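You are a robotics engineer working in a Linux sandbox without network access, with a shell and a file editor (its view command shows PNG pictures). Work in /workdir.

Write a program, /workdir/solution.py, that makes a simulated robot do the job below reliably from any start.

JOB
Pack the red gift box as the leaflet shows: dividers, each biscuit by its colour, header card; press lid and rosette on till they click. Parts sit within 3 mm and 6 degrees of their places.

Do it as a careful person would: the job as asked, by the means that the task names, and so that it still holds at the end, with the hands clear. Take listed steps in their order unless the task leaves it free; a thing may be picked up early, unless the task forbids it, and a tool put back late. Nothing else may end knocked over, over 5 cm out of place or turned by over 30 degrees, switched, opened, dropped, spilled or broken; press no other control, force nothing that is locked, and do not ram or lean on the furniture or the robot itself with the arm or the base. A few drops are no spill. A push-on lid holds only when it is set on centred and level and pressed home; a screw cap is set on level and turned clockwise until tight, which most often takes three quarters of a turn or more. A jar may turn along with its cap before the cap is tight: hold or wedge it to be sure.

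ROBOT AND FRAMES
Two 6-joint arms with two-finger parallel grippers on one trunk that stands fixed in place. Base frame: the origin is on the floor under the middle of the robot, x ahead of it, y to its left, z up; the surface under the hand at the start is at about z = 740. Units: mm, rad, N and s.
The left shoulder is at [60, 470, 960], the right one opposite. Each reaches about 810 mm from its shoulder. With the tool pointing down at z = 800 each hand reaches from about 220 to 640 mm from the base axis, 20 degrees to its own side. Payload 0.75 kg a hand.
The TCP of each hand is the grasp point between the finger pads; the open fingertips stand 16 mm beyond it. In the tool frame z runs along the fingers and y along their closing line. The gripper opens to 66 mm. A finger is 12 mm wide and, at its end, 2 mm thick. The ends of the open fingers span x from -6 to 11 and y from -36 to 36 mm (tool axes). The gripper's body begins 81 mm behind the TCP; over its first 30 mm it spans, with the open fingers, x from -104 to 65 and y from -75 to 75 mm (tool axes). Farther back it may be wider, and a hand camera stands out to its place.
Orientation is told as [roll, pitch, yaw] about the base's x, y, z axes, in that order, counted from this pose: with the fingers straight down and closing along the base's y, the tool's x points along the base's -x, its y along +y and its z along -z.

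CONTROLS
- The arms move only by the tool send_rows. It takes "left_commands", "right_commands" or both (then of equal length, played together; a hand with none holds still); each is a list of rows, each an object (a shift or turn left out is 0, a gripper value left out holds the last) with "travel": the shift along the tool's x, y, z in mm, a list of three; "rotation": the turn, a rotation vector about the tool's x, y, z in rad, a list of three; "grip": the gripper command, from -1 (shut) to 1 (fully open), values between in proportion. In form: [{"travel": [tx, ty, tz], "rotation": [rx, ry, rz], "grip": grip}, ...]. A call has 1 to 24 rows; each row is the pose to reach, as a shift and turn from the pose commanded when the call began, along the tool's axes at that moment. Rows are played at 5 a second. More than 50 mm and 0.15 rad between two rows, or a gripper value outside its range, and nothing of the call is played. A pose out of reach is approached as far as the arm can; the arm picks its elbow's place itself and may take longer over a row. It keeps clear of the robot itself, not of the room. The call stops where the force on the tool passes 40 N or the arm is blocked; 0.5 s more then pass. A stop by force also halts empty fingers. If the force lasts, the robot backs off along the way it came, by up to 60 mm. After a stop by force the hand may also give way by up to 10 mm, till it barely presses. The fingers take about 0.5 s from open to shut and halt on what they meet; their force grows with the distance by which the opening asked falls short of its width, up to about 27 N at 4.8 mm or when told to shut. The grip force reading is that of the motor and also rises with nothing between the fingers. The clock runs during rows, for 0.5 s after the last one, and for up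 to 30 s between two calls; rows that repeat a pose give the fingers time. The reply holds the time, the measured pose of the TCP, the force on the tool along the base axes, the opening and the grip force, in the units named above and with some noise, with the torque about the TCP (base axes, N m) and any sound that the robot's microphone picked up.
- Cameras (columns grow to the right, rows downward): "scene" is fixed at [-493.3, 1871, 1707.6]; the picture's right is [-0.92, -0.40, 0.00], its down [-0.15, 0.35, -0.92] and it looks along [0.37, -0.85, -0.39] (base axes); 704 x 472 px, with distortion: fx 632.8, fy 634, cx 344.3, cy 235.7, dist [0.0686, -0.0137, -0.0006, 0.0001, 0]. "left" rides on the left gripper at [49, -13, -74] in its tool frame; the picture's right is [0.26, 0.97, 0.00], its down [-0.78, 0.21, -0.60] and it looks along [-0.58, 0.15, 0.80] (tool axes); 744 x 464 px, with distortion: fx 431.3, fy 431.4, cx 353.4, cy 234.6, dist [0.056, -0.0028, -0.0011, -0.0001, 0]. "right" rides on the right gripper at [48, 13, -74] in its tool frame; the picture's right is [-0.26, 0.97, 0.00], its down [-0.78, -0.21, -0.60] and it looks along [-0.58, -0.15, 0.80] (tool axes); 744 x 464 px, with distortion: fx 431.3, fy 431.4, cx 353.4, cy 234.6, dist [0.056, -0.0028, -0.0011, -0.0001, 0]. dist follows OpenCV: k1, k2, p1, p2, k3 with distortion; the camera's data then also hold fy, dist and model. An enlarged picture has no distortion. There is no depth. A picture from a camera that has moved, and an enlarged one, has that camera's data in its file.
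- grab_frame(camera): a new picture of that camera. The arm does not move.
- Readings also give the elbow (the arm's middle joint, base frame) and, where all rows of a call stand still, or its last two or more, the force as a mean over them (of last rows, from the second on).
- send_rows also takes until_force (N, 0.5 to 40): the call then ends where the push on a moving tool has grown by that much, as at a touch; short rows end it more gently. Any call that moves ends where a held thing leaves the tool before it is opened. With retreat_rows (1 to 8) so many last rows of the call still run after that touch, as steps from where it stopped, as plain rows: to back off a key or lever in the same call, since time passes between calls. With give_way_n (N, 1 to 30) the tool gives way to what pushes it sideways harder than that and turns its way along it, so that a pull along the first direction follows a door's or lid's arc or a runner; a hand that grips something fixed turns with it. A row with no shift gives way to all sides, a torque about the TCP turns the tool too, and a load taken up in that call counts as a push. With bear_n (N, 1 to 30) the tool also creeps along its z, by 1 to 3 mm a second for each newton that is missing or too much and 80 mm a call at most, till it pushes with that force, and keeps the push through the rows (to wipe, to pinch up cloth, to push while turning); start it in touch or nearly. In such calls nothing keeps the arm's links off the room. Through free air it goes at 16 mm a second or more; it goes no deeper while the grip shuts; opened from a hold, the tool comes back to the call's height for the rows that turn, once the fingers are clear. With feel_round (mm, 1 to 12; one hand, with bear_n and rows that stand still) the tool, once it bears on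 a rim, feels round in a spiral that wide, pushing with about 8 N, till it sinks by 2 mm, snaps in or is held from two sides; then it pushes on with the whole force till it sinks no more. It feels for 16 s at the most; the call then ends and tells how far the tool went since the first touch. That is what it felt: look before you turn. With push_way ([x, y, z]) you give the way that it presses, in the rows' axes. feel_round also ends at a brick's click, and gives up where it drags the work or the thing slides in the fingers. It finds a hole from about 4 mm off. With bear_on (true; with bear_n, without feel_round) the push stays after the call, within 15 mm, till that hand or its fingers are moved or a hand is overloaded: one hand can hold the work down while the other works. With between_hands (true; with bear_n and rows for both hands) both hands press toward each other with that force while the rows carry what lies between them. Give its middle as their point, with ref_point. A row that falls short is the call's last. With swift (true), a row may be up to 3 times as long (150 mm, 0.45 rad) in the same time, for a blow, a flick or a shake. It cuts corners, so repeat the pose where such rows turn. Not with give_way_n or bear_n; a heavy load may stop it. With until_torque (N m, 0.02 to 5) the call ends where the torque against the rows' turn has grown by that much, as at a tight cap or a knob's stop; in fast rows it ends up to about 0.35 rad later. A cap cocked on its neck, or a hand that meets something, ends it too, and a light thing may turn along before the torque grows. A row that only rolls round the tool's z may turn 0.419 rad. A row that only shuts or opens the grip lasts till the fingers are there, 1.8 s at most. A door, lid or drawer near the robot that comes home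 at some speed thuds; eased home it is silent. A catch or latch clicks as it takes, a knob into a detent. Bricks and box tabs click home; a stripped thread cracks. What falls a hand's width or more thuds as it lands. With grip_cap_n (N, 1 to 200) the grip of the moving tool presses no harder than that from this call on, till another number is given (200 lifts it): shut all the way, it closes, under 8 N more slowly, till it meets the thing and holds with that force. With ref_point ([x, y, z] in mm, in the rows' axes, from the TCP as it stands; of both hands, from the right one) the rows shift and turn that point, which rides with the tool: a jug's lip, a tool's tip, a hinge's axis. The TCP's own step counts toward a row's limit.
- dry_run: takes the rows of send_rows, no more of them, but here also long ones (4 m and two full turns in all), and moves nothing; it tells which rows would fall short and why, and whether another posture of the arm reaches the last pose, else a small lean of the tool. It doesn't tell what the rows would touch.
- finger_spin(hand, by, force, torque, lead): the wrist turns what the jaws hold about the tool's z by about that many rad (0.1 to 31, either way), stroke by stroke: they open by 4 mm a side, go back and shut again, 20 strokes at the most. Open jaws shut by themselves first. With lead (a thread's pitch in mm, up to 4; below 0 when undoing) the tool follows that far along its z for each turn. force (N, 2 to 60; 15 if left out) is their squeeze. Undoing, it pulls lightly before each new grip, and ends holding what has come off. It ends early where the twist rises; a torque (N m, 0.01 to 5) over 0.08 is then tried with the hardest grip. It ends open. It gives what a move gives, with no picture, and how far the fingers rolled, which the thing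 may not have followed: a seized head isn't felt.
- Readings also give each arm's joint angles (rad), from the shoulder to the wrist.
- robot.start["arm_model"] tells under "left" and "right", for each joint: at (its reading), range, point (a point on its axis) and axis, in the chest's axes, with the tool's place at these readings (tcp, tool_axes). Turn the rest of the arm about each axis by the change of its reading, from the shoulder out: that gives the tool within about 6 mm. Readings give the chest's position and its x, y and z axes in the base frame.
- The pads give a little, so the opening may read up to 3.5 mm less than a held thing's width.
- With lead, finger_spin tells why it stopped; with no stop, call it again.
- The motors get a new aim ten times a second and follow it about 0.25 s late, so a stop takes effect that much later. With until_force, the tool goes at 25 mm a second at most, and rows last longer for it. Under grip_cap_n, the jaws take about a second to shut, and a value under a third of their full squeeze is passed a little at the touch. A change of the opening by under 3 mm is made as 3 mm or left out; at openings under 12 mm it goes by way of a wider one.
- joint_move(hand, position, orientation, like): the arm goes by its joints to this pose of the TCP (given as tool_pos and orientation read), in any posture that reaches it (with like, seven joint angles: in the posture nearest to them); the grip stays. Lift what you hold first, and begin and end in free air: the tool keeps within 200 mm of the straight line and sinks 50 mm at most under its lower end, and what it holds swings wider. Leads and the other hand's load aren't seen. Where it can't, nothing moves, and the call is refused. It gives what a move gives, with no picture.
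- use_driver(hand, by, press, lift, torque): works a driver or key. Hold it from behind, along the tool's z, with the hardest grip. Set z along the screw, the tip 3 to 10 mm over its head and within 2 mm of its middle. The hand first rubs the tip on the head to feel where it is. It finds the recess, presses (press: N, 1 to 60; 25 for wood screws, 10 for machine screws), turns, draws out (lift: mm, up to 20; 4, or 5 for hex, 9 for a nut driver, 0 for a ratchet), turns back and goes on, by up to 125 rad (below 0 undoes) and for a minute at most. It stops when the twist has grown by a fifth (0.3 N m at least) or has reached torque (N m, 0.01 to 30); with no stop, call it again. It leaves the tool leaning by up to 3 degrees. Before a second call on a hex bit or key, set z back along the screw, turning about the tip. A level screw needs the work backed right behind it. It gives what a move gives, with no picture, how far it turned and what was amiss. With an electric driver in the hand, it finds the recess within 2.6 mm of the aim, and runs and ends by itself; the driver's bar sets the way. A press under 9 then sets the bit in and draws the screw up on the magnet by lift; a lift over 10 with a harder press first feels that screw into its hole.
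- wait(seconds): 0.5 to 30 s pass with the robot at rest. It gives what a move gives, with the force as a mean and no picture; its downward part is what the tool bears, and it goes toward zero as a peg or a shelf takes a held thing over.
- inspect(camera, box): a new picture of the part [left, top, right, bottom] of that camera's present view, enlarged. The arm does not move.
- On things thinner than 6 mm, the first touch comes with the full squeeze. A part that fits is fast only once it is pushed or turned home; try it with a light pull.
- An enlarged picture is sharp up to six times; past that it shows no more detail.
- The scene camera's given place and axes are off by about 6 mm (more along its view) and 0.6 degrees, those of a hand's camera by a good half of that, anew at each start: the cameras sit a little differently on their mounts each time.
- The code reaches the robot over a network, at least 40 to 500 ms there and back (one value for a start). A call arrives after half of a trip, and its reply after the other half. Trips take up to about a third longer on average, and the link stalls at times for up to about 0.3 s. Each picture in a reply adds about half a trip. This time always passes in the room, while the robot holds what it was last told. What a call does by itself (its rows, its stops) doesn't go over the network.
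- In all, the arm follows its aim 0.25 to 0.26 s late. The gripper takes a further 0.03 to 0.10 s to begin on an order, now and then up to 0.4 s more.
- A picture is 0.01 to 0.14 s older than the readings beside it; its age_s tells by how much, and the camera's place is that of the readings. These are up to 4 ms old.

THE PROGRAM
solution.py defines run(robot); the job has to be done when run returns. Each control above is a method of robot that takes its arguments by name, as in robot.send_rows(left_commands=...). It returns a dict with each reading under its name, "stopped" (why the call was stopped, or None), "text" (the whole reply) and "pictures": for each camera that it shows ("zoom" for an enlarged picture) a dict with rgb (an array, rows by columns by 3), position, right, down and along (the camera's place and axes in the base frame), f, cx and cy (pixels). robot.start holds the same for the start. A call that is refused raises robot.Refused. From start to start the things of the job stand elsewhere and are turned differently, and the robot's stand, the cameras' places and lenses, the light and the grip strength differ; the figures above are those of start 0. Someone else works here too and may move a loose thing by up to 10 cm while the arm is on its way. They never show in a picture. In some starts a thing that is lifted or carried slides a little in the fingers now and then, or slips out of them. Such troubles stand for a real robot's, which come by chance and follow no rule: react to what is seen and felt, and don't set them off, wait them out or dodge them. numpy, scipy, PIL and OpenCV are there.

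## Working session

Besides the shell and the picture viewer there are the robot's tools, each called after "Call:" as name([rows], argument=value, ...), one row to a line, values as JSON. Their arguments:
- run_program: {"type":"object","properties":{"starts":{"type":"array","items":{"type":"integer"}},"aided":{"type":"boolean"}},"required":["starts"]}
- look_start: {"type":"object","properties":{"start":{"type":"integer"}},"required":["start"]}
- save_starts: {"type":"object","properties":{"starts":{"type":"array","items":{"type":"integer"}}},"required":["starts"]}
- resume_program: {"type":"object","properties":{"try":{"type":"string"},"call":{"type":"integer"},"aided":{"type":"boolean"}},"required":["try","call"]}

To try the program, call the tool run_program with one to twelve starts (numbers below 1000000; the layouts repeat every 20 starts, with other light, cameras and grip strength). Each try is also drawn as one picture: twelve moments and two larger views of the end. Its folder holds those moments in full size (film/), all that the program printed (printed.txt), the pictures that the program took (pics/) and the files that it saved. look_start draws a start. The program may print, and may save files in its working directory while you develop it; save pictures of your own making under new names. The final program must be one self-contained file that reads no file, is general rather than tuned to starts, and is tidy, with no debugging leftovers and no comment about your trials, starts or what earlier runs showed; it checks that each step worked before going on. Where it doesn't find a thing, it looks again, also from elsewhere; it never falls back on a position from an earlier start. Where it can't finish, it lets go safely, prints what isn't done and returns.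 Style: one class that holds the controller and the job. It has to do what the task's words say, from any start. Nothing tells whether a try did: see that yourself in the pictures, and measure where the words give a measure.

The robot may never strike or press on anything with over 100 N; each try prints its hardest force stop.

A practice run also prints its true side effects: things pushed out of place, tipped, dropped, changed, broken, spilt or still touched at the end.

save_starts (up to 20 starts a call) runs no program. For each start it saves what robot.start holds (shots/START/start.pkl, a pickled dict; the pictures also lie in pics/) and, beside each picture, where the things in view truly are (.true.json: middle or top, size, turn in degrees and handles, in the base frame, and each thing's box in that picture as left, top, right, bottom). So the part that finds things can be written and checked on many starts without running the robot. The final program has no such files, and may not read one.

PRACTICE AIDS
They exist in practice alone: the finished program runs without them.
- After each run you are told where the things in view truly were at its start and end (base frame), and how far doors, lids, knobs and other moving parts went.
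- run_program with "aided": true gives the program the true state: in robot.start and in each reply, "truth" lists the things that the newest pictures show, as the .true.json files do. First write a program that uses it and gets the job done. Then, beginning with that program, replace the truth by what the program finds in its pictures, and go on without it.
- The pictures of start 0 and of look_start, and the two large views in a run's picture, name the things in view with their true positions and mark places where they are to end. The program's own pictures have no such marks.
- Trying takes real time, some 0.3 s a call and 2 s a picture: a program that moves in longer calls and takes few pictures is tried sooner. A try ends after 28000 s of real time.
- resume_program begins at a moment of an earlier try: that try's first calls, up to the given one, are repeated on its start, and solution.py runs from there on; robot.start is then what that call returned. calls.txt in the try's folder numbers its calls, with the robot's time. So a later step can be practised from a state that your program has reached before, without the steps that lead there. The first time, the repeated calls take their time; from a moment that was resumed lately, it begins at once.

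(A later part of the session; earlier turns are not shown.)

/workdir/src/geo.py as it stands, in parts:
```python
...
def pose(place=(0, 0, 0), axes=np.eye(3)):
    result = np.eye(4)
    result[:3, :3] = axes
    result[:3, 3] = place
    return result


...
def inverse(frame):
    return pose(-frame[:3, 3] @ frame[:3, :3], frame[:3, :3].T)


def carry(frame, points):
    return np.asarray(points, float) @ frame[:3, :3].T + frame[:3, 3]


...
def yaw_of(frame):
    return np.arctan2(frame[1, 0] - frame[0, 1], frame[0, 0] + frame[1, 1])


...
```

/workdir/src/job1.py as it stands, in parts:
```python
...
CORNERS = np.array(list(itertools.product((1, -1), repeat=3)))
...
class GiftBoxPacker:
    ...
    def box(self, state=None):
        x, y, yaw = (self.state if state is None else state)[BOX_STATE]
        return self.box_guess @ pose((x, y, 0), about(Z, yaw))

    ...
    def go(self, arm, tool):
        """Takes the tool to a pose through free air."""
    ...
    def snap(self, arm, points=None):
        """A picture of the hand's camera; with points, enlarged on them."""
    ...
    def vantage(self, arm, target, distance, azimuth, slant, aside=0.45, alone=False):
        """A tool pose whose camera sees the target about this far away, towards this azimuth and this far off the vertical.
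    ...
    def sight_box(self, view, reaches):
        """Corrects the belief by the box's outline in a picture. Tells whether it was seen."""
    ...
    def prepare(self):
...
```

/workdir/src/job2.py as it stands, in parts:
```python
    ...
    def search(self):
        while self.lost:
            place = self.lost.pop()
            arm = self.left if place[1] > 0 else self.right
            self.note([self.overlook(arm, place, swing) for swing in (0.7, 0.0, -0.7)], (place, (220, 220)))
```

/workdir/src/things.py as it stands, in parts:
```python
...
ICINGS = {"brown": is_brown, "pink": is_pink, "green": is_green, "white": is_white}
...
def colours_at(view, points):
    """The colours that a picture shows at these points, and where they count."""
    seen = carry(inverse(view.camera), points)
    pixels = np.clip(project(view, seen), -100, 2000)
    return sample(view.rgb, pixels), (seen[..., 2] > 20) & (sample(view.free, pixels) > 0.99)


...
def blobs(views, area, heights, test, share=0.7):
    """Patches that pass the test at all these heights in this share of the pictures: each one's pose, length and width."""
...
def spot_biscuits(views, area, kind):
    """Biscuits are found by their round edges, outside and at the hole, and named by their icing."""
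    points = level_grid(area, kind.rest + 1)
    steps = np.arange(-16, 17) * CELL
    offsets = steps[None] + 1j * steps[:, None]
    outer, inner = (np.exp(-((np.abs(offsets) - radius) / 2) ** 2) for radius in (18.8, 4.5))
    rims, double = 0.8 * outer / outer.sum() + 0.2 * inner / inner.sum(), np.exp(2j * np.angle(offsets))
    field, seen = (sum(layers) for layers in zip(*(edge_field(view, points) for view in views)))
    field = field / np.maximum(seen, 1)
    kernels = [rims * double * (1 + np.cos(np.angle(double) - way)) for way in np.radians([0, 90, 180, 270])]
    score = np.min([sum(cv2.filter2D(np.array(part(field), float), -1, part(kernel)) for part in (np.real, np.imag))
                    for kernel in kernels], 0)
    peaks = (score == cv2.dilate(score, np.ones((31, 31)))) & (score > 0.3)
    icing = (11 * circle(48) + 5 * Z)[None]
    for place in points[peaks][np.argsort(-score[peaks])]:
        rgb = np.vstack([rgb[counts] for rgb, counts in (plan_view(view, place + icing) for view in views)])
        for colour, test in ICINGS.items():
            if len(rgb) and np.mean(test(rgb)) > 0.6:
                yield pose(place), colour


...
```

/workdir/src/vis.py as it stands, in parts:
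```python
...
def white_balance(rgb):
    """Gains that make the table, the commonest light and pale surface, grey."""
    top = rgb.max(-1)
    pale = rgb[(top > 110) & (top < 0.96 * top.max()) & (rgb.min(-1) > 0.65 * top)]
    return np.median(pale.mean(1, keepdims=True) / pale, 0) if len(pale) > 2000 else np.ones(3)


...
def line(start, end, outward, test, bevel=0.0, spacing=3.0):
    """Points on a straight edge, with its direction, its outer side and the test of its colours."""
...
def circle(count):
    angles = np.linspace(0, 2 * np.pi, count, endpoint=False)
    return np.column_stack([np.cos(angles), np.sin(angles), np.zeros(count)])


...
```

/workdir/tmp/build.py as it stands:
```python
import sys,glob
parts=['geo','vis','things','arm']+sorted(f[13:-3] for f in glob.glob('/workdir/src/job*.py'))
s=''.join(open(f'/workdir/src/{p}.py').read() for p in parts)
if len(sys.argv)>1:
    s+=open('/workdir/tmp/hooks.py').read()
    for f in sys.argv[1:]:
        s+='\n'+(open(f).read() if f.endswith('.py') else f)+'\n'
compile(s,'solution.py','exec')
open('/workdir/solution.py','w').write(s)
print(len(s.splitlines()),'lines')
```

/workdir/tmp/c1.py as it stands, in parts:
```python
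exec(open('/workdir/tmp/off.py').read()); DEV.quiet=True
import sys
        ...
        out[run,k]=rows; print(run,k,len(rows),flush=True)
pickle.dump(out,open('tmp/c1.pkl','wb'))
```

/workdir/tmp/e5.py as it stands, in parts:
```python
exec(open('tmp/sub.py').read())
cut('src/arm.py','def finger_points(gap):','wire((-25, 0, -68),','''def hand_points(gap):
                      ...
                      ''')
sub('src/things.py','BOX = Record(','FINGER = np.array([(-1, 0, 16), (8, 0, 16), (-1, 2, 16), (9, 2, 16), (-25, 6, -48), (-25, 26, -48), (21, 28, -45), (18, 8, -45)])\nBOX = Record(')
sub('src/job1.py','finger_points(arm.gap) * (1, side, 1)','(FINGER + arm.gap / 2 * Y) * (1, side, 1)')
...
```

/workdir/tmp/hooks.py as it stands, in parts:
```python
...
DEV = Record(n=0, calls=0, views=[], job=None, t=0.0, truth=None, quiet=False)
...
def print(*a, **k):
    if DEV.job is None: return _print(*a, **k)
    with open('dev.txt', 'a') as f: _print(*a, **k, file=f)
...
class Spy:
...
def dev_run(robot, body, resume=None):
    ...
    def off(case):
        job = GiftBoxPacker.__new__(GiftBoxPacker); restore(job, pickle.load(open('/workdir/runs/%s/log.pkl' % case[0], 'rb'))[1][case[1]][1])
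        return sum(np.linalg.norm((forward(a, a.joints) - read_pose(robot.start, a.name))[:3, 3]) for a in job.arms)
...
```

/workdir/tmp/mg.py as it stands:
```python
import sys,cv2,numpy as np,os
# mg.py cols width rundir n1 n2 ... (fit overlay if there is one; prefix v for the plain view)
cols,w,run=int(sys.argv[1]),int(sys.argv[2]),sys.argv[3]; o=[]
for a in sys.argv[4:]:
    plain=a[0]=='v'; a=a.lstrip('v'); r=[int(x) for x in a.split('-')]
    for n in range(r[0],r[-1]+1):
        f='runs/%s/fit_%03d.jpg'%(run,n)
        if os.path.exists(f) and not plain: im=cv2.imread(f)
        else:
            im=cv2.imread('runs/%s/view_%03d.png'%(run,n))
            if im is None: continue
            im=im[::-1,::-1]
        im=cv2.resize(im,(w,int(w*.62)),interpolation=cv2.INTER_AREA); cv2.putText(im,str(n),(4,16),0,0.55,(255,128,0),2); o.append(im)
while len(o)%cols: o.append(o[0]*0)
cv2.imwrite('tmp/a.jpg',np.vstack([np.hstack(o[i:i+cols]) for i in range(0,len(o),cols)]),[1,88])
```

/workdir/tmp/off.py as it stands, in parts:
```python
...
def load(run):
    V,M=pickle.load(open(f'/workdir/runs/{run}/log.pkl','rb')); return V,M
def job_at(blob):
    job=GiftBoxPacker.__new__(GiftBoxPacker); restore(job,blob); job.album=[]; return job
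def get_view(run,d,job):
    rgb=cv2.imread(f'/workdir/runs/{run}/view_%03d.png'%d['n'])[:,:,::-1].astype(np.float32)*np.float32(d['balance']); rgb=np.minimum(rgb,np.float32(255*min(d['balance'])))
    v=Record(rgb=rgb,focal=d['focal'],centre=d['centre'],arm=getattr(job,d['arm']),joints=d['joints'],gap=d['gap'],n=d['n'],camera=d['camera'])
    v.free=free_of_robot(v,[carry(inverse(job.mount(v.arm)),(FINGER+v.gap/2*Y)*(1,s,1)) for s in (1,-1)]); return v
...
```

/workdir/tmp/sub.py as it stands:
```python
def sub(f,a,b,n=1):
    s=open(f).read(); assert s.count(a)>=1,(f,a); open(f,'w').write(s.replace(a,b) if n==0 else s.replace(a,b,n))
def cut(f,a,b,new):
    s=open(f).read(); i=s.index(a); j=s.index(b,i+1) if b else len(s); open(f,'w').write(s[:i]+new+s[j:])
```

```bash
cd /workdir; cat > tmp/c2.py <<'E'
exec(open('/workdir/tmp/off.py').read())
D=pickle.load(open('tmp/c1.pkl','rb'))
A=[]
for key,rows in D.items():
    s=[]
    for place,L in rows:
        rgb=np.vstack(L); sh=[np.mean(t(rgb)) for t in ICINGS.values()]
        s.append(sh); A.append((key,place,sh,len(L)))
    s=np.array(s)
    odd=[(p[:2].round(),(100*np.array(x)).round().astype(int).tolist()) for (p,_),x in zip(rows,s) if max(x)<0.85 or sorted(x)[-2]>0.08]
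    print(key[0][2:],key[1],np.bincount(s.argmax(1),minlength=4),' '.join('(%d %d)%s'%(*p,x) for p,x in odd).replace(', ',' '))
E
python tmp/c2.py
```

```text
6_start25 0 [3 3 3 4] (410 324)[0 0 77 8] (296 -483)[0 0 0 4]
6_start25 14 [3 3 3 4] (331 132)[0 94 0 14] (295 -480)[0 0 0 3]
6_start25 28 [3 3 3 4] (463 117)[81 0 0 15] (329 130)[0 83 0 22] (289 -486)[0 0 0 1]
6_start28 0 [3 3 3 5] (665 -379)[0 0 0 55] (372 -418)[0 0 0 2]
6_start30 0 [3 3 3 4] (499 146)[84 0 0 11] (295 -248)[0 0 0 1]
6_start30 14 [3 3 3 5] (511 78)[85 0 0 10] (295 -248)[0 0 0 1] (569 -512)[0 0 0 64]
6_start30 28 [3 3 3 4] (409 262)[0 0 90 9] (499 145)[82 0 0 11] (293 -246)[0 0 0 3]
6_start33 0 [4 3 3 3] (270 -320)[0 0 0 0]
6_start38 0 [3 3 3 4] (432 -423)[0 0 0 4]
6_start38 14 [4 3 3 3] (429 -418)[0 0 0 0]
6_start38 28 [3 3 3 4] (432 -421)[0 0 0 1]
6_start46 0 [4 3 3 4] (392 -449)[0 0 0 0] (632 -333)[0 0 0 65]
7_start38 0 [3 3 3 4] (572 215)[89 0 0 9] (431 -421)[0 0 0 1]
7_start41 0 [3 3 3 4] (527 133)[77 0 0 18] (401 307)[0 0 91 9] (380 -521)[0 0 0 3]
7_start46 0 [4 3 3 4] (392 -448)[0 0 0 0] (632 -332)[0 0 0 65]
8_start38 0 [3 3 3 4] (430 -423)[0 0 0 1]
8_start41 0 [4 3 3 4] (525 135)[82 0 0 14] (400 308)[0 0 89 12] (379 -519)[0 0 0 0] (514 -373)[0 0 0 71]
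8_start42 0 [3 1 2 8] (362 469)[0 0 44 27] (441 415)[0 0 37 42] (320 325)[0 0 56 31] (333 263)[0 65 0 42] (431 479)[0 48 0 53] (389 337)[0 39 0 68] (281 -46)[0 0 0 8] (617 -263)[0 0 0 62]
8_start42 14 [3 1 3 6] (362 467)[0 0 72 23] (443 413)[0 0 38 2] (320 326)[0 0 47 18] (387 341)[0 45 0 55] (431 479)[0 34 0 75] (333 263)[0 52 0 51] (284 -32)[0 0 0 5] (615 -263)[0 0 0 66]
8_start42 28 [3 2 2 4] (464 281)[80 0 0 4] (362 467)[0 0 45 0] (431 479)[0 55 0 50] (320 324)[0 0 36 26] (441 413)[0 0 30 52] (332 263)[0 56 0 49] (386 341)[0 45 0 56] (282 -48)[0 0 0 15]
8_start47 0 [3 3 3 5] (481 -414)[0 0 0 3] (627 -315)[0 0 0 64]
8_start52 0 [3 3 3 5] (547 189)[0 0 90 9] (610 -609)[0 0 0 3] (561 -420)[0 0 0 70]
8_start52 14 [3 3 3 5] (499 275)[0 0 92 8] (611 -608)[0 0 0 2] (559 -419)[0 0 0 63]
8_start52 28 [4 3 3 3] (527 127)[77 0 0 18] (508 61)[79 0 0 14] (608 -608)[0 0 0 0]
8_start54 0 [3 3 3 5] (498 340)[0 0 82 11] (572 278)[0 0 87 9] (581 142)[79 0 0 15] (567 344)[0 96 0 11] (510 209)[0 91 0 11] (510 -545)[0 0 0 3] (548 -307)[0 0 0 71]
8_start57 0 [4 3 3 4] (477 184)[0 0 82 14] (341 60)[0 89 0 9] (336 -585)[0 0 0 0] (339 126)[0 0 89 8] (512 -416)[0 0 0 67]
8_start57 14 [4 3 3 4] (409 186)[87 0 0 10] (409 253)[0 0 89 10] (340 60)[0 93 0 8] (409 127)[0 95 0 8] (339 127)[0 0 78 15] (334 -585)[0 0 0 0] (510 -416)[0 0 0 64]
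8_start66 0 [4 3 3 3] (392 -449)[0 0 0 0]
```

```bash
cd /workdir; python - <<'E'
exec(open('tmp/sub.py').read())
sub('src/things.py','''    icing = (11 * circle(48) + 5 * Z)[None]
''','''    icing = np.array([11 * circle(48) + 5 * Z, 15 * circle(48) + 3 * Z])
''')
sub('src/things.py','''            if len(rgb) and np.mean(test(rgb)) > 0.6:
                yield pose(place), colour
''','''            if len(rgb) and np.mean(test(rgb)) > (0.75 if test is is_white else 0.2):
                yield pose(place), colour
                break
''')
sub('src/things.py','''and named by their icing."""''','''and named by their icing, which light may bleach."""''')
E
cat > tmp/exp2.py <<'E'
def trial(job):
    job.prepare()
    p = carry(job.box(), (87, 0, 20))
    for arm, az, slant in ((job.right, 0.0, 0.05), (job.right, 1.4, 0.2), (job.right, 1.4, 0.7), (job.left, -1.3, 0.9)):
        tool = job.vantage(arm, p, 200, az, slant, 0.4, alone=True)
        if tool is None: continue
        job.go(arm, tool); job.sight_box(job.snap(arm), (4, 2, 1))
        job.snap(arm, carry(job.box(), CORNERS * (15, 45, 12) + (85, 0, 12)))
def run(robot): dev_run(robot, trial)
E
python tmp/build.py tmp/exp2.py
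```

```text
2102 lines
```

Call:
run_program(starts=[57], aided=true)

```text
start 57: the program ran to its end; ended at 87 s after 49 calls; force stops 0; side effects: none; picture: runs/039_start57/film.png
truly, at the start (base frame, mm): long divider middle [364.0, -400.0, 762.0], turned -90.0 degrees; long divider middle [396.0, -400.0, 762.0], turned -90.0 degrees; short divider middle [268.0, -400.0, 762.0], turned -90.0 degrees; short divider middle [300.0, -400.0, 762.0], turned -90.0 degrees; short divider middle [332.0, -400.0, 762.0], turned -90.0 degrees; iced biscuit middle [411.0, 185.0, 752.0], turned -139.0 degrees; iced biscuit middle [343.0, 53.0, 752.0], turned -44.0 degrees; iced biscuit middle [342.0, 119.0, 752.0], turned -27.0 degrees; iced biscuit middle [345.0, 255.0, 752.0], turned 35.0 degrees; iced biscuit middle [412.0, 120.0, 752.0], turned 26.0 degrees; iced biscuit middle [412.0, 251.0, 752.0], turned 163.0 degrees; iced biscuit middle [344.0, 185.0, 752.0], turned -46.0 degrees; iced biscuit middle [476.0, 118.0, 752.0], turned -92.0 degrees; iced biscuit middle [479.0, 182.0, 752.0], turned 127.0 degrees; iced biscuit middle [407.0, 50.0, 752.0], turned -113.0 degrees; iced biscuit middle [475.0, 49.0, 752.0], turned -121.0 degrees
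truly, at the end (base frame, mm): long divider middle [364.0, -400.0, 762.0], turned -90.0 degrees; long divider middle [396.0, -400.0, 762.0], turned -90.0 degrees; short divider middle [268.0, -400.0, 762.0], turned -90.0 degrees; short divider middle [300.0, -400.0, 762.0], turned -90.0 degrees; short divider middle [332.0, -400.0, 762.0], turned -90.0 degrees; iced biscuit middle [411.0, 185.0, 752.0], turned -139.0 degrees; iced biscuit middle [343.0, 53.0, 752.0], turned -44.0 degrees; iced biscuit middle [342.0, 119.0, 752.0], turned -27.0 degrees; iced biscuit middle [345.0, 255.0, 752.0], turned 35.0 degrees; iced biscuit middle [412.0, 120.0, 752.0], turned 26.0 degrees; iced biscuit middle [412.0, 251.0, 752.0], turned 163.0 degrees; iced biscuit middle [344.0, 185.0, 752.0], turned -46.0 degrees; iced biscuit middle [476.0, 118.0, 752.0], turned -92.0 degrees; iced biscuit middle [479.0, 182.0, 752.0], turned 127.0 degrees; iced biscuit middle [407.0, 50.0, 752.0], turned -113.0 degrees; iced biscuit middle [475.0, 49.0, 752.0], turned -121.0 degrees
```

```bash
cd /workdir; ls runs/039_start57/view_* | tail -3; python tmp/mg.py 2 900 039_start57 v16 v18 v20 v22
```

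```text
runs/039_start57/view_020.png
runs/039_start57/view_021.png
runs/039_start57/view_022.png
```

View /workdir/tmp/a.jpg

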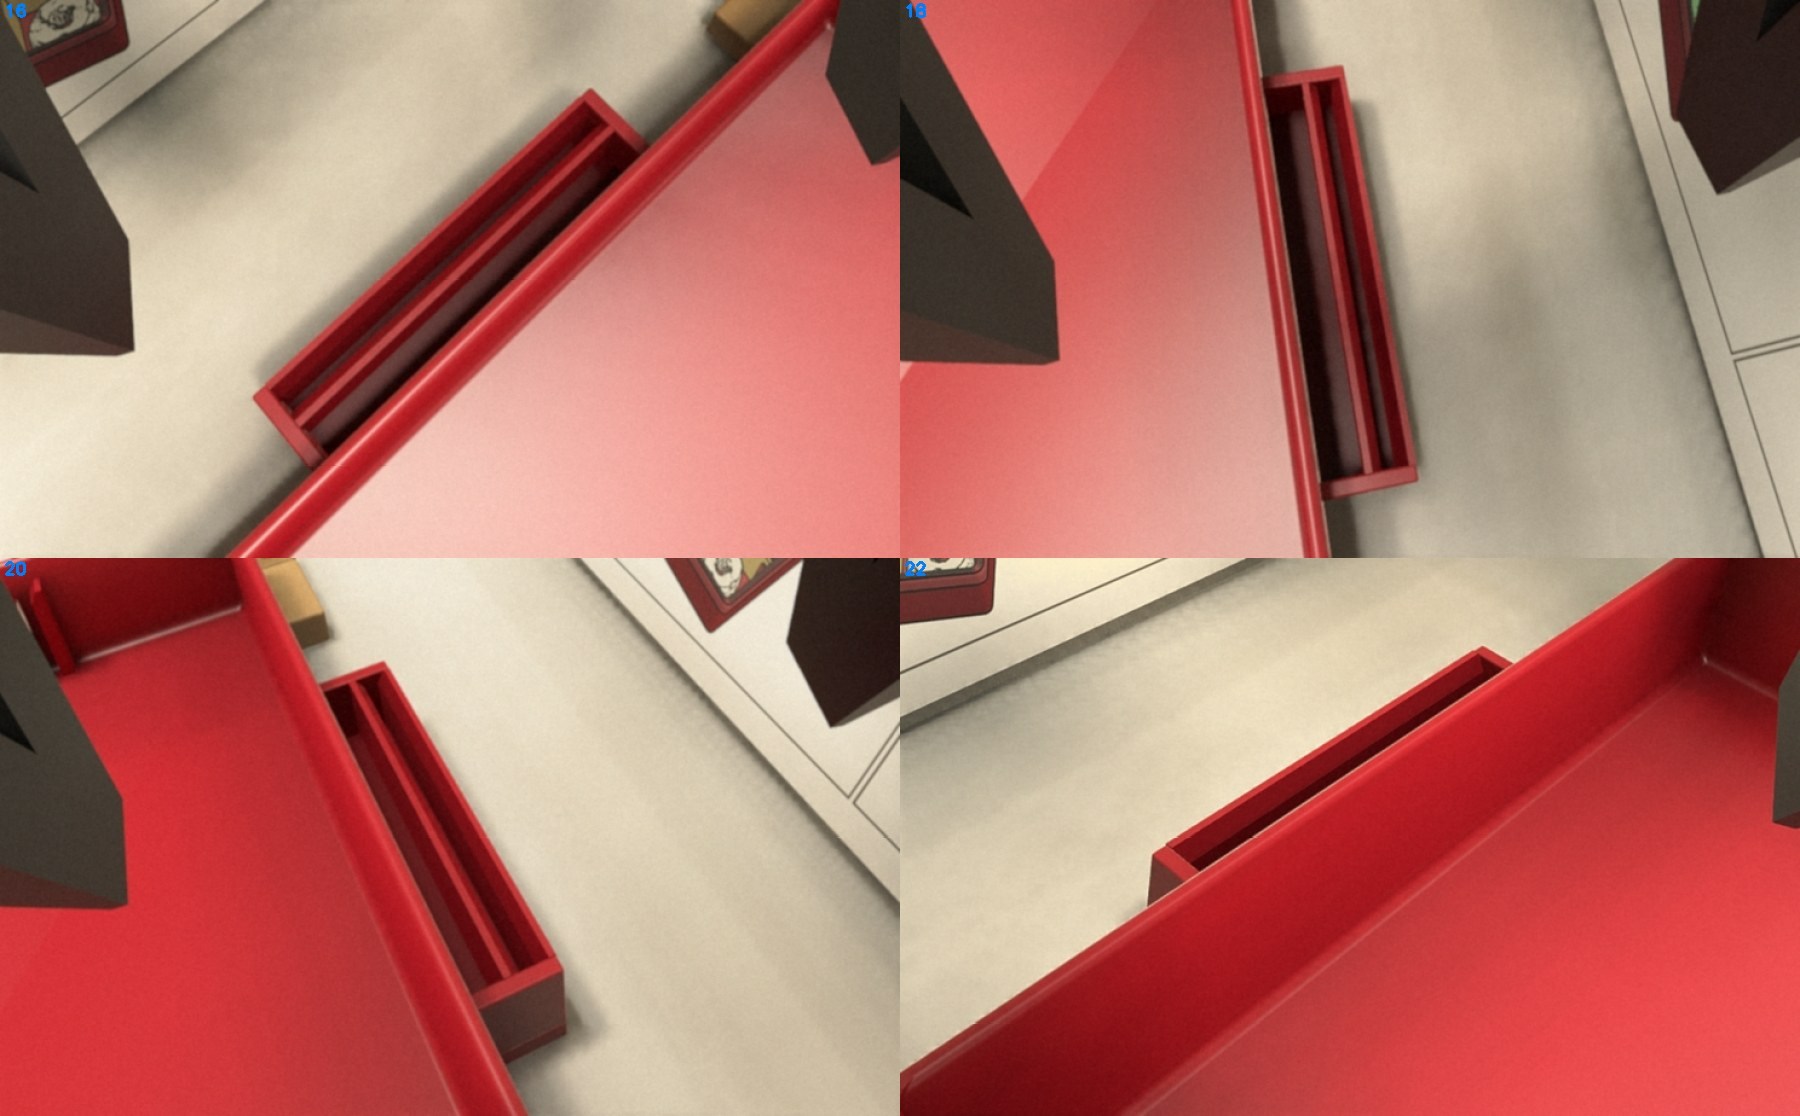

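```bash
cd /workdir; cat > tmp/c3.py <<'E'
exec(open('/workdir/tmp/off.py').read()); DEV.quiet=True
run='039_start57'; V,M=load(run); ims=[]
for n in (16,18,20):
    job=job_at(V[n]['state']); v=get_view(run,V[n],job)
    xs=np.arange(72,96,0.05); ys=np.arange(-45,45,0.05)
    P=np.stack(np.broadcast_arrays(xs[:,None],ys[None],20.5),-1)
    im=colours_at(v,carry(job.box(),P))[0]*1.6
    im=np.clip(im,0,255).astype(np.uint8)[:,:,::-1].copy()
    for x in range(72,96,2):
        r=int((x-72)/0.05); cv2.line(im,(880,r),(920,r),(0,255,255),1); cv2.putText(im,str(x),(925,r+5),0,0.5,(0,255,255),1)
    for y in range(-44,45,2):
        c=int((y+45)/0.05); cv2.line(im,(c,295),(c,315),(0,255,255),1)
        if abs(y)>33: cv2.putText(im,str(y),(c-12,335),0,0.45,(0,255,255),1)
    ims.append(im)
cv2.imwrite('tmp/a.jpg',np.vstack(ims))
E
python tmp/c3.py
```

```text
(no output)
```

View /workdir/tmp/a.jpg

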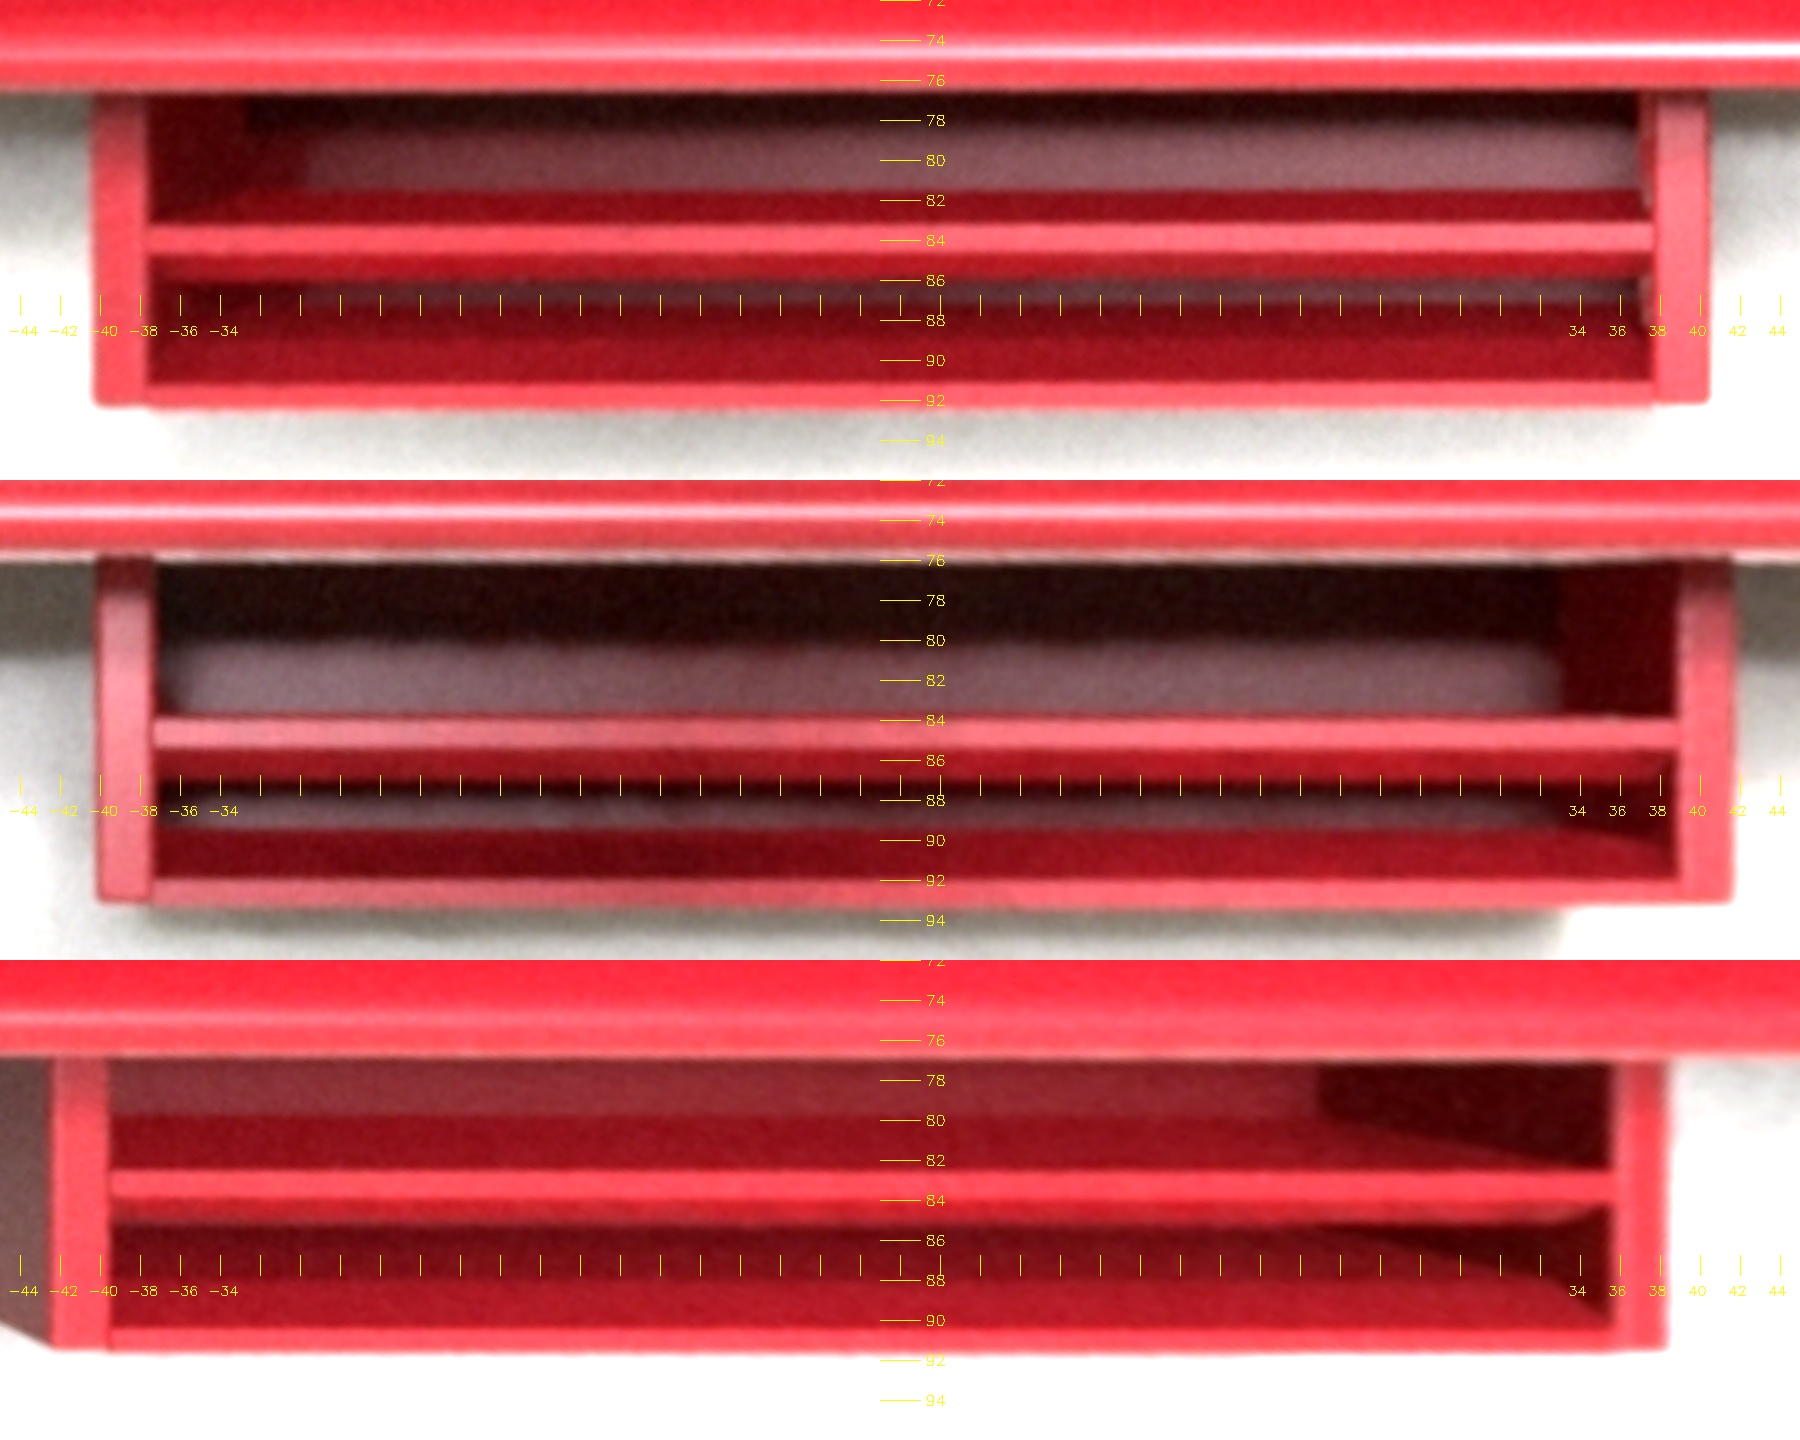

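```bash
cd /workdir; grep -h "LEFT card" runs/03[2-8]_start*/dev.txt | cut -c1-70; sed -n '455,500p' runs/038_start47/dev.txt | cut -c1-150; cat tmp/k1.py
```

```text
   LEFT card True [-0.0 0.5 0.3 | -0.2 0.0 -0.1] 
   LEFT card True [0.5 -1.5 0.2 | 0.4 0.7 0.3] 
   LEFT card True [0.5 -0.4 -0.3 | -0.1 0.6 0.1] 
   LEFT card True [0.8 0.0 0.1 | -0.0 3.5 -0.2] 
   LEFT card True [1.0 -0.5 0.6 | 0.3 3.7 0.1] 
   LEFT card True [1.5 0.8 0.1 | 0.3 3.7 0.2] 
   LEFT card True [1.3 -0.2 0.3 | -0.0 3.9 0.2] 
   LEFT card True [-0.2 0.3 0.8 | 0.0 0.0 -0.0] 
   LEFT card True [1.5 -0.6 0.0 | 0.1 4.3 0.4] 
   LEFT card True [0.4 -0.5 -0.5 | -0.2 0.6 0.0] 
   LEFT card True [2.6 -0.5 -1.3 | -0.2 3.2 0.3] 
PICK card None left cost 7.3 at [324.81  -0.75]  to [78.98  0.   38.  ] offset -22.0 tilt 0.45 call 753 view 200
   sight True v200 140/146 rest 307/433 s7 94% in box [-159.0 2.3 43.1 | 0.0 0.1 179.5] 
   slide True [0.9 -0.1 0.2 | -0.3 -0.1 0.1] [ 3. -3.  0.] gap 16.4 call 760
   settle 0 True [0.9 -0.1 0.2 | -0.3 -0.1 0.1]
   slide True [-0.3 -0.8 -0.5 | 0.1 0.1 -0.0] [-6.  7. -1.] gap 16.4 call 761
   settle 1 True [0.2 -0.5 -0.3 | 0.1 0.2 0.0]
   slide True [0.6 -0.1 -3.1 | 0.4 0.1 -0.2] [ 1.  1. -2.] gap 1.5 call 764
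   sight True v202 213/213 rest 227/236 s4 100% in box [81.8 -0.8 89.3 | 22.3 -0.6 -178.6] in hand [0.5 0.0 0.0 | 0.0 0.1 -0.0]
   slide True [-0.3 -1.7 2.9 | 0.0 -0.2 0.0] [ 5. -3.  1.] gap 1.5 call 769
   settle 2 True [0.1 0.7 -2.1 | 0.5 0.4 -0.2]
   sight True v204 145/132 rest 178/193 s6 107% in box [79.2 0.9 55.6 | -20.8 -0.6 178.6] in hand [0.7 0.0 0.3 | 0.0 0.0 0.0]
   settle 7 True [-0.2 0.4 -0.1 | 0.1 0.0 -0.1]
   settle 0 True [-0.2 0.4 0.5 | 0.1 0.0 -0.1]
   slide True [-2.0 1.0 -5.8 | 0.0 0.8 0.3] [-3.  2. -3.] gap 1.5 call 782
   sight True v206 104/100 rest 137/175 s13 98% in box [75.3 0.3 41.4 | 20.4 0.3 -178.7] in hand [1.9 0.1 -0.4 | 0.2 0.3 0.2]
   SINKS 9 False height 3.6
   slide True [-1.0 0.6 -3.4 | 0.4 0.3 -0.1] [ 0. -0. -1.] gap 1.5 call 785
   sight True v208 218/217 rest 197/235 s9 101% in box [74.3 0.1 78.5 | -20.2 -0.2 178.6] in hand [2.1 0.1 -0.8 | -0.0 -0.0 0.1]
   slide True [-0.1 2.3 -1.6 | 0.1 0.1 -0.2] [-4.  3. -2.] gap 1.5 call 788
   settle 5 True [-0.5 1.0 -2.3 | -0.1 -0.1 -0.1]
   sight True v210 139/131 rest 161/191 s5 101% in box [78.5 0.7 54.1 | -21.6 0.3 178.6] in hand [2.5 0.1 -0.3 | 0.0 -0.1 0.1]
   settle 7 True [0.0 0.6 0.7 | -0.1 -0.3 0.2]
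   settle 0 True [0.0 0.6 0.6 | -0.1 -0.3 0.2]
   slide True [1.1 0.7 -0.6 | -0.2 0.0 -0.0] [ 4. -3. -2.] gap 1.5 call 804
   sight True v212 128/116 rest 152/181 s14 107% in box [78.6 -0.5 50.3 | -21.6 9.1 178.1] in hand [-0.8 0.3 -2.3 | 0.0 -5.7 0.3]
   SINKS 9 False height 16.2
   slide True [-1.2 0.7 -5.5 | 0.4 0.2 -0.0] [ 16. -13.  -1.] gap 1.5 call 807
   sight True v214 215/216 rest 195/223 s5 100% in box [78.3 -0.6 77.3 | -21.2 8.2 178.0] in hand [-0.8 0.1 -2.1 | -0.0 -5.4 0.0]
   slide True [-1.1 1.6 -3.5 | 0.4 0.3 -0.1] [ 19. -17.   3.] gap 1.5 call 810
   settle 3 True [0.1 -0.1 1.4 | -0.4 -0.3 0.1]
   sight True v216 178/167 rest 157/186 s7 99% in box [78.8 -0.2 59.5 | 22.0 -0.2 -178.4] in hand [-0.5 0.2 -1.7 | -0.1 -5.1 0.1]
   settle 7 False [-1.8 3.5 -2.8 | -0.2 0.0 -0.0]
   settle 7 True [-0.7 0.7 -1.5 | -1.0 -1.2 -0.1]
   slide True [1.0 0.3 1.8 | -0.1 -0.1 0.3] [-9. 10. -0.] gap 1.5 call 830
   sight True v218 129/118 rest 142/172 s9 105% in box [79.0 -0.2 50.8 | 21.7 -7.2 -178.3] in hand [-2.6 0.3 -3.2 | -0.1 -9.7 0.2]
   slide True [1.1 1.5 5.2 | -0.0 -0.0 -0.0] [-22.  19.  -0.] gap 1.5 call 833
   sight True v220 128/118 rest 89/170 s12 109% in box [80.4 0.9 52.5 | -21.3 9.6 178.5] in hand [-4.4 0.4 -4.1 | -0.0 -11.5 -0.1]
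   SINKS 9 False height 18.6
   slide True [-0.8 0.9 -0.5 | -0.1 0.2 -0.2] [ 13. -12.   2.] gap 1.5 call 836
   sight True v222 210/212 rest 183/215 s6 98% in box [78.8 0.9 82.0 | -21.0 10.0 177.7] in hand [-3.5 0.1 -3.6 | -0.1 -11.4 0.0]
Trouble: the left arm cannot reach along its way
   slide True [-0.9 1.3 -1.0 | 0.3 0.3 -0.1] [-10.   7.  -3.] gap 1.5 call 839
Trouble: the left arm cannot reach its goal
   slide True [-0.7 1.6 -0.5 | 0.3 0.0 0.1] [ 13. -11.   2.] gap 1.5 call 840
Trouble: the left arm cannot reach its goal
Trouble: the left arm cannot reach its goal
exec(open('tmp/off.py').read()); DEV.quiet=True
np.set_printoptions(precision=3)
import sys
for run in sys.argv[1:]:
    V,M=load(run); job=job_at(M['step16'][1]); step=job.steps[17]; th=job.candidates(step)[0]; blocks=job.obstacles(th)
    print(run,job.box()[:2,3])
    for arm in job.arms:
      for lean in (0,0.12,0.24,0.36):
        o=[]
        for g,c in CARD.grasps:
            tgt=job.box()@leaned(step.place,lean)
            e=[(job.effort(arm,tgt@pose(axes=about(Z,y))@g,16,blocks),y) for y in HALF_TURNS]; e1,y=min(e)
            e2=min(job.effort(arm,job.where(th)@pose(axes=about(Z,y))@g,16,blocks) for y in HALF_TURNS)
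            if e1<99:
                q=job.joints_for(arm,tgt@pose(axes=about(Z,y))@g@inverse(TIPS))
                o.append((c+e1+e2,'%d t%.2f c%.1f set%.1f pick%.1f q2 %.2f el %.2f'%(g[1,3],np.arccos(-g[2,2]),c,e1,e2,q[1],q[2]-arm.bend)))
        if o: print('  ',arm.name,lean,' | '.join(s for _,s in sorted(o)[:2]))
```

```bash
cd /workdir; cat > tmp/sv.py <<'E'
exec(open('/workdir/tmp/off.py').read()); DEV.quiet=True
def surveys(pattern):
  for r in sorted(glob.glob('/workdir/runs/'+pattern)):
    run=r.split('/')[-1]
    try: V,M=load(run); o=[d['n'] for d in V if d['who']=='overlook']
    except Exception as e: continue
    if len(o)<12 or o[0]>20 or o[0]<10: continue
    job=job_at(V[o[0]]['state']); fix={}
    for a in job.arms: fix[a.name]=white_balance(np.vstack([get_view(run,d,job).rgb for d in V[5:o[0]] if d['arm']==a.name]))
    for k in range(0,min(len(o),42)-13,14):
        if o[k+13]!=o[0]+k+13: break
        views=[]
        for n in o[k:k+14]:
            job=job_at(V[n]['state']); d=dict(V[n]); d['balance']=d['balance']*fix[d['arm']]; v=get_view(run,d,job); job.sight_box(v,(5,2.5,1)); views.append(v)
        yield run,k,job,views
E
cat > tmp/c4.py <<'E'
exec(open('/workdir/tmp/sv.py').read())
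for run,k,job,views in surveys('03[68]_start*'):
    B=job.box(); area=(carry(B,(-169,0,0))[:2],(70,80))
    f=lambda L,m: ' '.join('(%.0f %.0f %.0f|%.0f %.0f)'%(*(carry(inverse(B),fr[:3,3])[:2]+(169,0)),np.degrees(yaw_of(fr)),l,w) for fr,l,w in L if l>m)
    print(run[2:],k,'cream',f(blobs(views,area,(35,69),is_cream),35),'wood',f(blobs(views,area,[8.0],is_wood),35),flush=True)
E
python tmp/c4.py
```

```text
6_start25 0 cream (-1 0 0|75 22) wood (1 1 0|62 20)
6_start25 14 cream (10 -5 0|64 9) wood (10 1 0|62 36)
6_start25 28 cream (7 21 0|36 10) wood (9 0 0|69 36)
6_start28 0 cream (2 -1 7|82 28) wood (1 0 0|63 21)
6_start30 0 cream (-1 -3 0|84 28) wood (0 -1 0|62 20) (18 -75 -90|36 12)
6_start30 14 cream (0 -4 0|87 28) wood (9 -13 0|38 36)
6_start30 28 cream (8 -1 0|80 14) wood (3 2 0|68 21)
6_start33 0 cream (0 -3 4|72 25) wood (0 0 0|63 20)
6_start38 0 cream (-67 -6 0|60 8) (-2 4 0|86 24) wood (0 2 0|63 20)
6_start38 14 cream (1 -3 0|82 24) (-65 -42 0|48 10) wood (9 2 0|66 38)
6_start38 28 cream (-68 33 0|93 6) (7 6 -1|86 11) wood (10 -1 0|69 38)
6_start46 0 cream (-67 38 0|48 8) (1 1 0|80 28) wood (1 2 0|63 21)
8_start38 0 cream (-67 -8 0|60 8) (-2 4 0|86 24) wood (0 2 0|63 19)
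8_start41 0 cream (-0 1 1|77 25) wood (0 1 0|62 20)
8_start42 0 cream (3 -8 8|77 27) wood 
8_start42 14 cream (8 -31 5|62 15) wood (10 0 0|63 33)
8_start42 28 cream (6 -16 -9|68 21) wood 
8_start47 0 cream (0 -1 0|80 28) wood (1 2 0|63 20)
8_start52 0 cream (-2 -3 1|84 30) wood (9 -1 0|62 36)
8_start52 14 cream (-12 -23 0|40 4) (7 -7 0|82 15) wood (10 -1 0|62 36)
8_start52 28 cream (6 9 -5|64 13) wood (9 3 -2|68 37)
8_start54 0 cream (4 0 9|76 28) wood (0 1 0|62 20)
8_start57 0 cream (-3 -4 0|84 26) wood (25 0 0|57 8) (0 -1 0|62 20)
8_start57 14 cream (8 -13 0|74 16) wood (9 -1 0|60 34)
8_start66 0 cream (-0 0 0|81 27) wood (1 1 0|62 20)
```

```bash
cd /workdir; python - <<'E'
import glob,re,numpy as np
E=[]
for f in sorted(glob.glob('runs/03[68]_start*/dev.txt')):
    L=open(f).read().splitlines()
    for i,l in enumerate(L):
        if l.startswith(('PICK','TAKE')) and 'sight True' in L[i+1]:
            n=0
            for m in L[i+2:i+8]:
                if m.strip().startswith('slide'):
                    v=[float(x) for x in re.search(r'\[(.*?)\|',m).group(1).split()]; n+=1
                    if n<=2: E.append((np.linalg.norm(v),v,f[5:16],l[:30],n))
                if m.strip().startswith('settle') and 'False' in m: print(f[5:16],l[:30],m)
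E.sort(key=lambda e:-e[0]); print(len(E)); [print(e) for e in E[:16]]
E
```

```text
036_start25 PICK biscuit white right cost     settle 7 False [0.2 1.6 1.8 | -0.0 0.1 0.0]
036_start46 PICK biscuit white right cost     settle 7 False [-0.0 -2.0 -1.1 | -0.1 -0.2 -0.3]
036_start46 PICK biscuit pink right cost 4    settle 7 False [-0.9 -0.3 -2.5 | 0.2 -0.2 0.1]
038_start38 PICK biscuit brown right cost     settle 7 False [4.5 8.7 22.0 | 1.9 -2.0 1.1]
038_start38 PICK biscuit brown right cost     settle 7 False [4.9 11.6 34.9 | 3.4 -3.1 1.6]
038_start38 PICK biscuit brown right cost     settle 7 False [-0.7 -6.5 -8.4 | -0.3 0.5 -0.7]
038_start38 PICK biscuit brown right cost     settle 7 False [-0.9 -3.4 -3.1 | -0.9 0.4 -0.2]
038_start42 PICK lid None right cost 14.5     settle 7 False [1.3 0.0 2.0 | -0.0 -0.1 0.1]
038_start54 PICK biscuit white right cost     settle 7 False [2.9 5.1 9.7 | 0.7 -0.5 0.3]
038_start54 PICK biscuit white right cost     settle 7 False [4.7 7.6 18.4 | 1.4 -0.8 0.7]
038_start54 PICK biscuit white right cost     settle 7 False [-3.0 -5.8 -13.2 | -1.2 0.9 -0.2]
038_start66 PICK biscuit white right cost     settle 7 False [-0.8 -1.8 -1.0 | -0.3 0.5 0.2]
654
(np.float64(37.84626797981539), [9.6, 9.7, 35.3], '038_start38', 'PICK biscuit brown right cost ', 2)
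(np.float64(27.615394257551348), [5.6, 9.0, 25.5], '038_start38', 'PICK biscuit brown right cost ', 1)
(np.float64(23.021728866442675), [5.0, 8.0, 21.0], '038_start54', 'PICK biscuit white right cost ', 2)
(np.float64(20.41519042281997), [-2.9, -7.9, -18.6], '038_start54', 'PICK biscuit white right cost ', 1)
(np.float64(18.267183690979845), [-3.8, -5.5, -17.0], '038_start38', 'PICK biscuit brown right cost ', 1)
(np.float64(15.732132722552274), [-4.5, -7.8, -12.9], '038_start38', 'PICK biscuit pink right cost 3', 1)
(np.float64(12.49119690021737), [2.3, 4.3, 11.5], '038_start54', 'PICK biscuit white right cost ', 1)
(np.float64(11.474319151914854), [-3.4, -4.7, -9.9], '038_start54', 'PICK biscuit brown right cost ', 1)
(np.float64(6.981403870282825), [-0.7, -3.5, -6.0], '038_start54', 'PICK biscuit white right cost ', 2)
(np.float64(6.04979338490167), [1.0, 1.4, 5.8], '036_start46', 'PICK biscuit white right cost ', 1)
(np.float64(5.588380803059147), [1.7, 0.5, 5.3], '036_start25', 'PICK biscuit pink right cost 2', 1)
(np.float64(5.431390245600108), [-1.5, -1.8, -4.9], '038_start66', 'PICK card None right cost 7.9 ', 1)
(np.float64(5.163332257370234), [-2.7, 1.6, -4.1], '036_start46', 'PICK biscuit green left cost 5', 1)
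(np.float64(5.1487862647424), [-1.9, -2.1, -4.3], '038_start38', 'PICK biscuit brown right cost ', 2)
(np.float64(4.941659640242335), [-1.6, -3.1, -3.5], '038_start38', 'PICK card None right cost 10.1', 1)
(np.float64(4.8918299234540035), [-2.6, -1.4, -3.9], '038_start38', 'PICK short divider None right ', 1)
```

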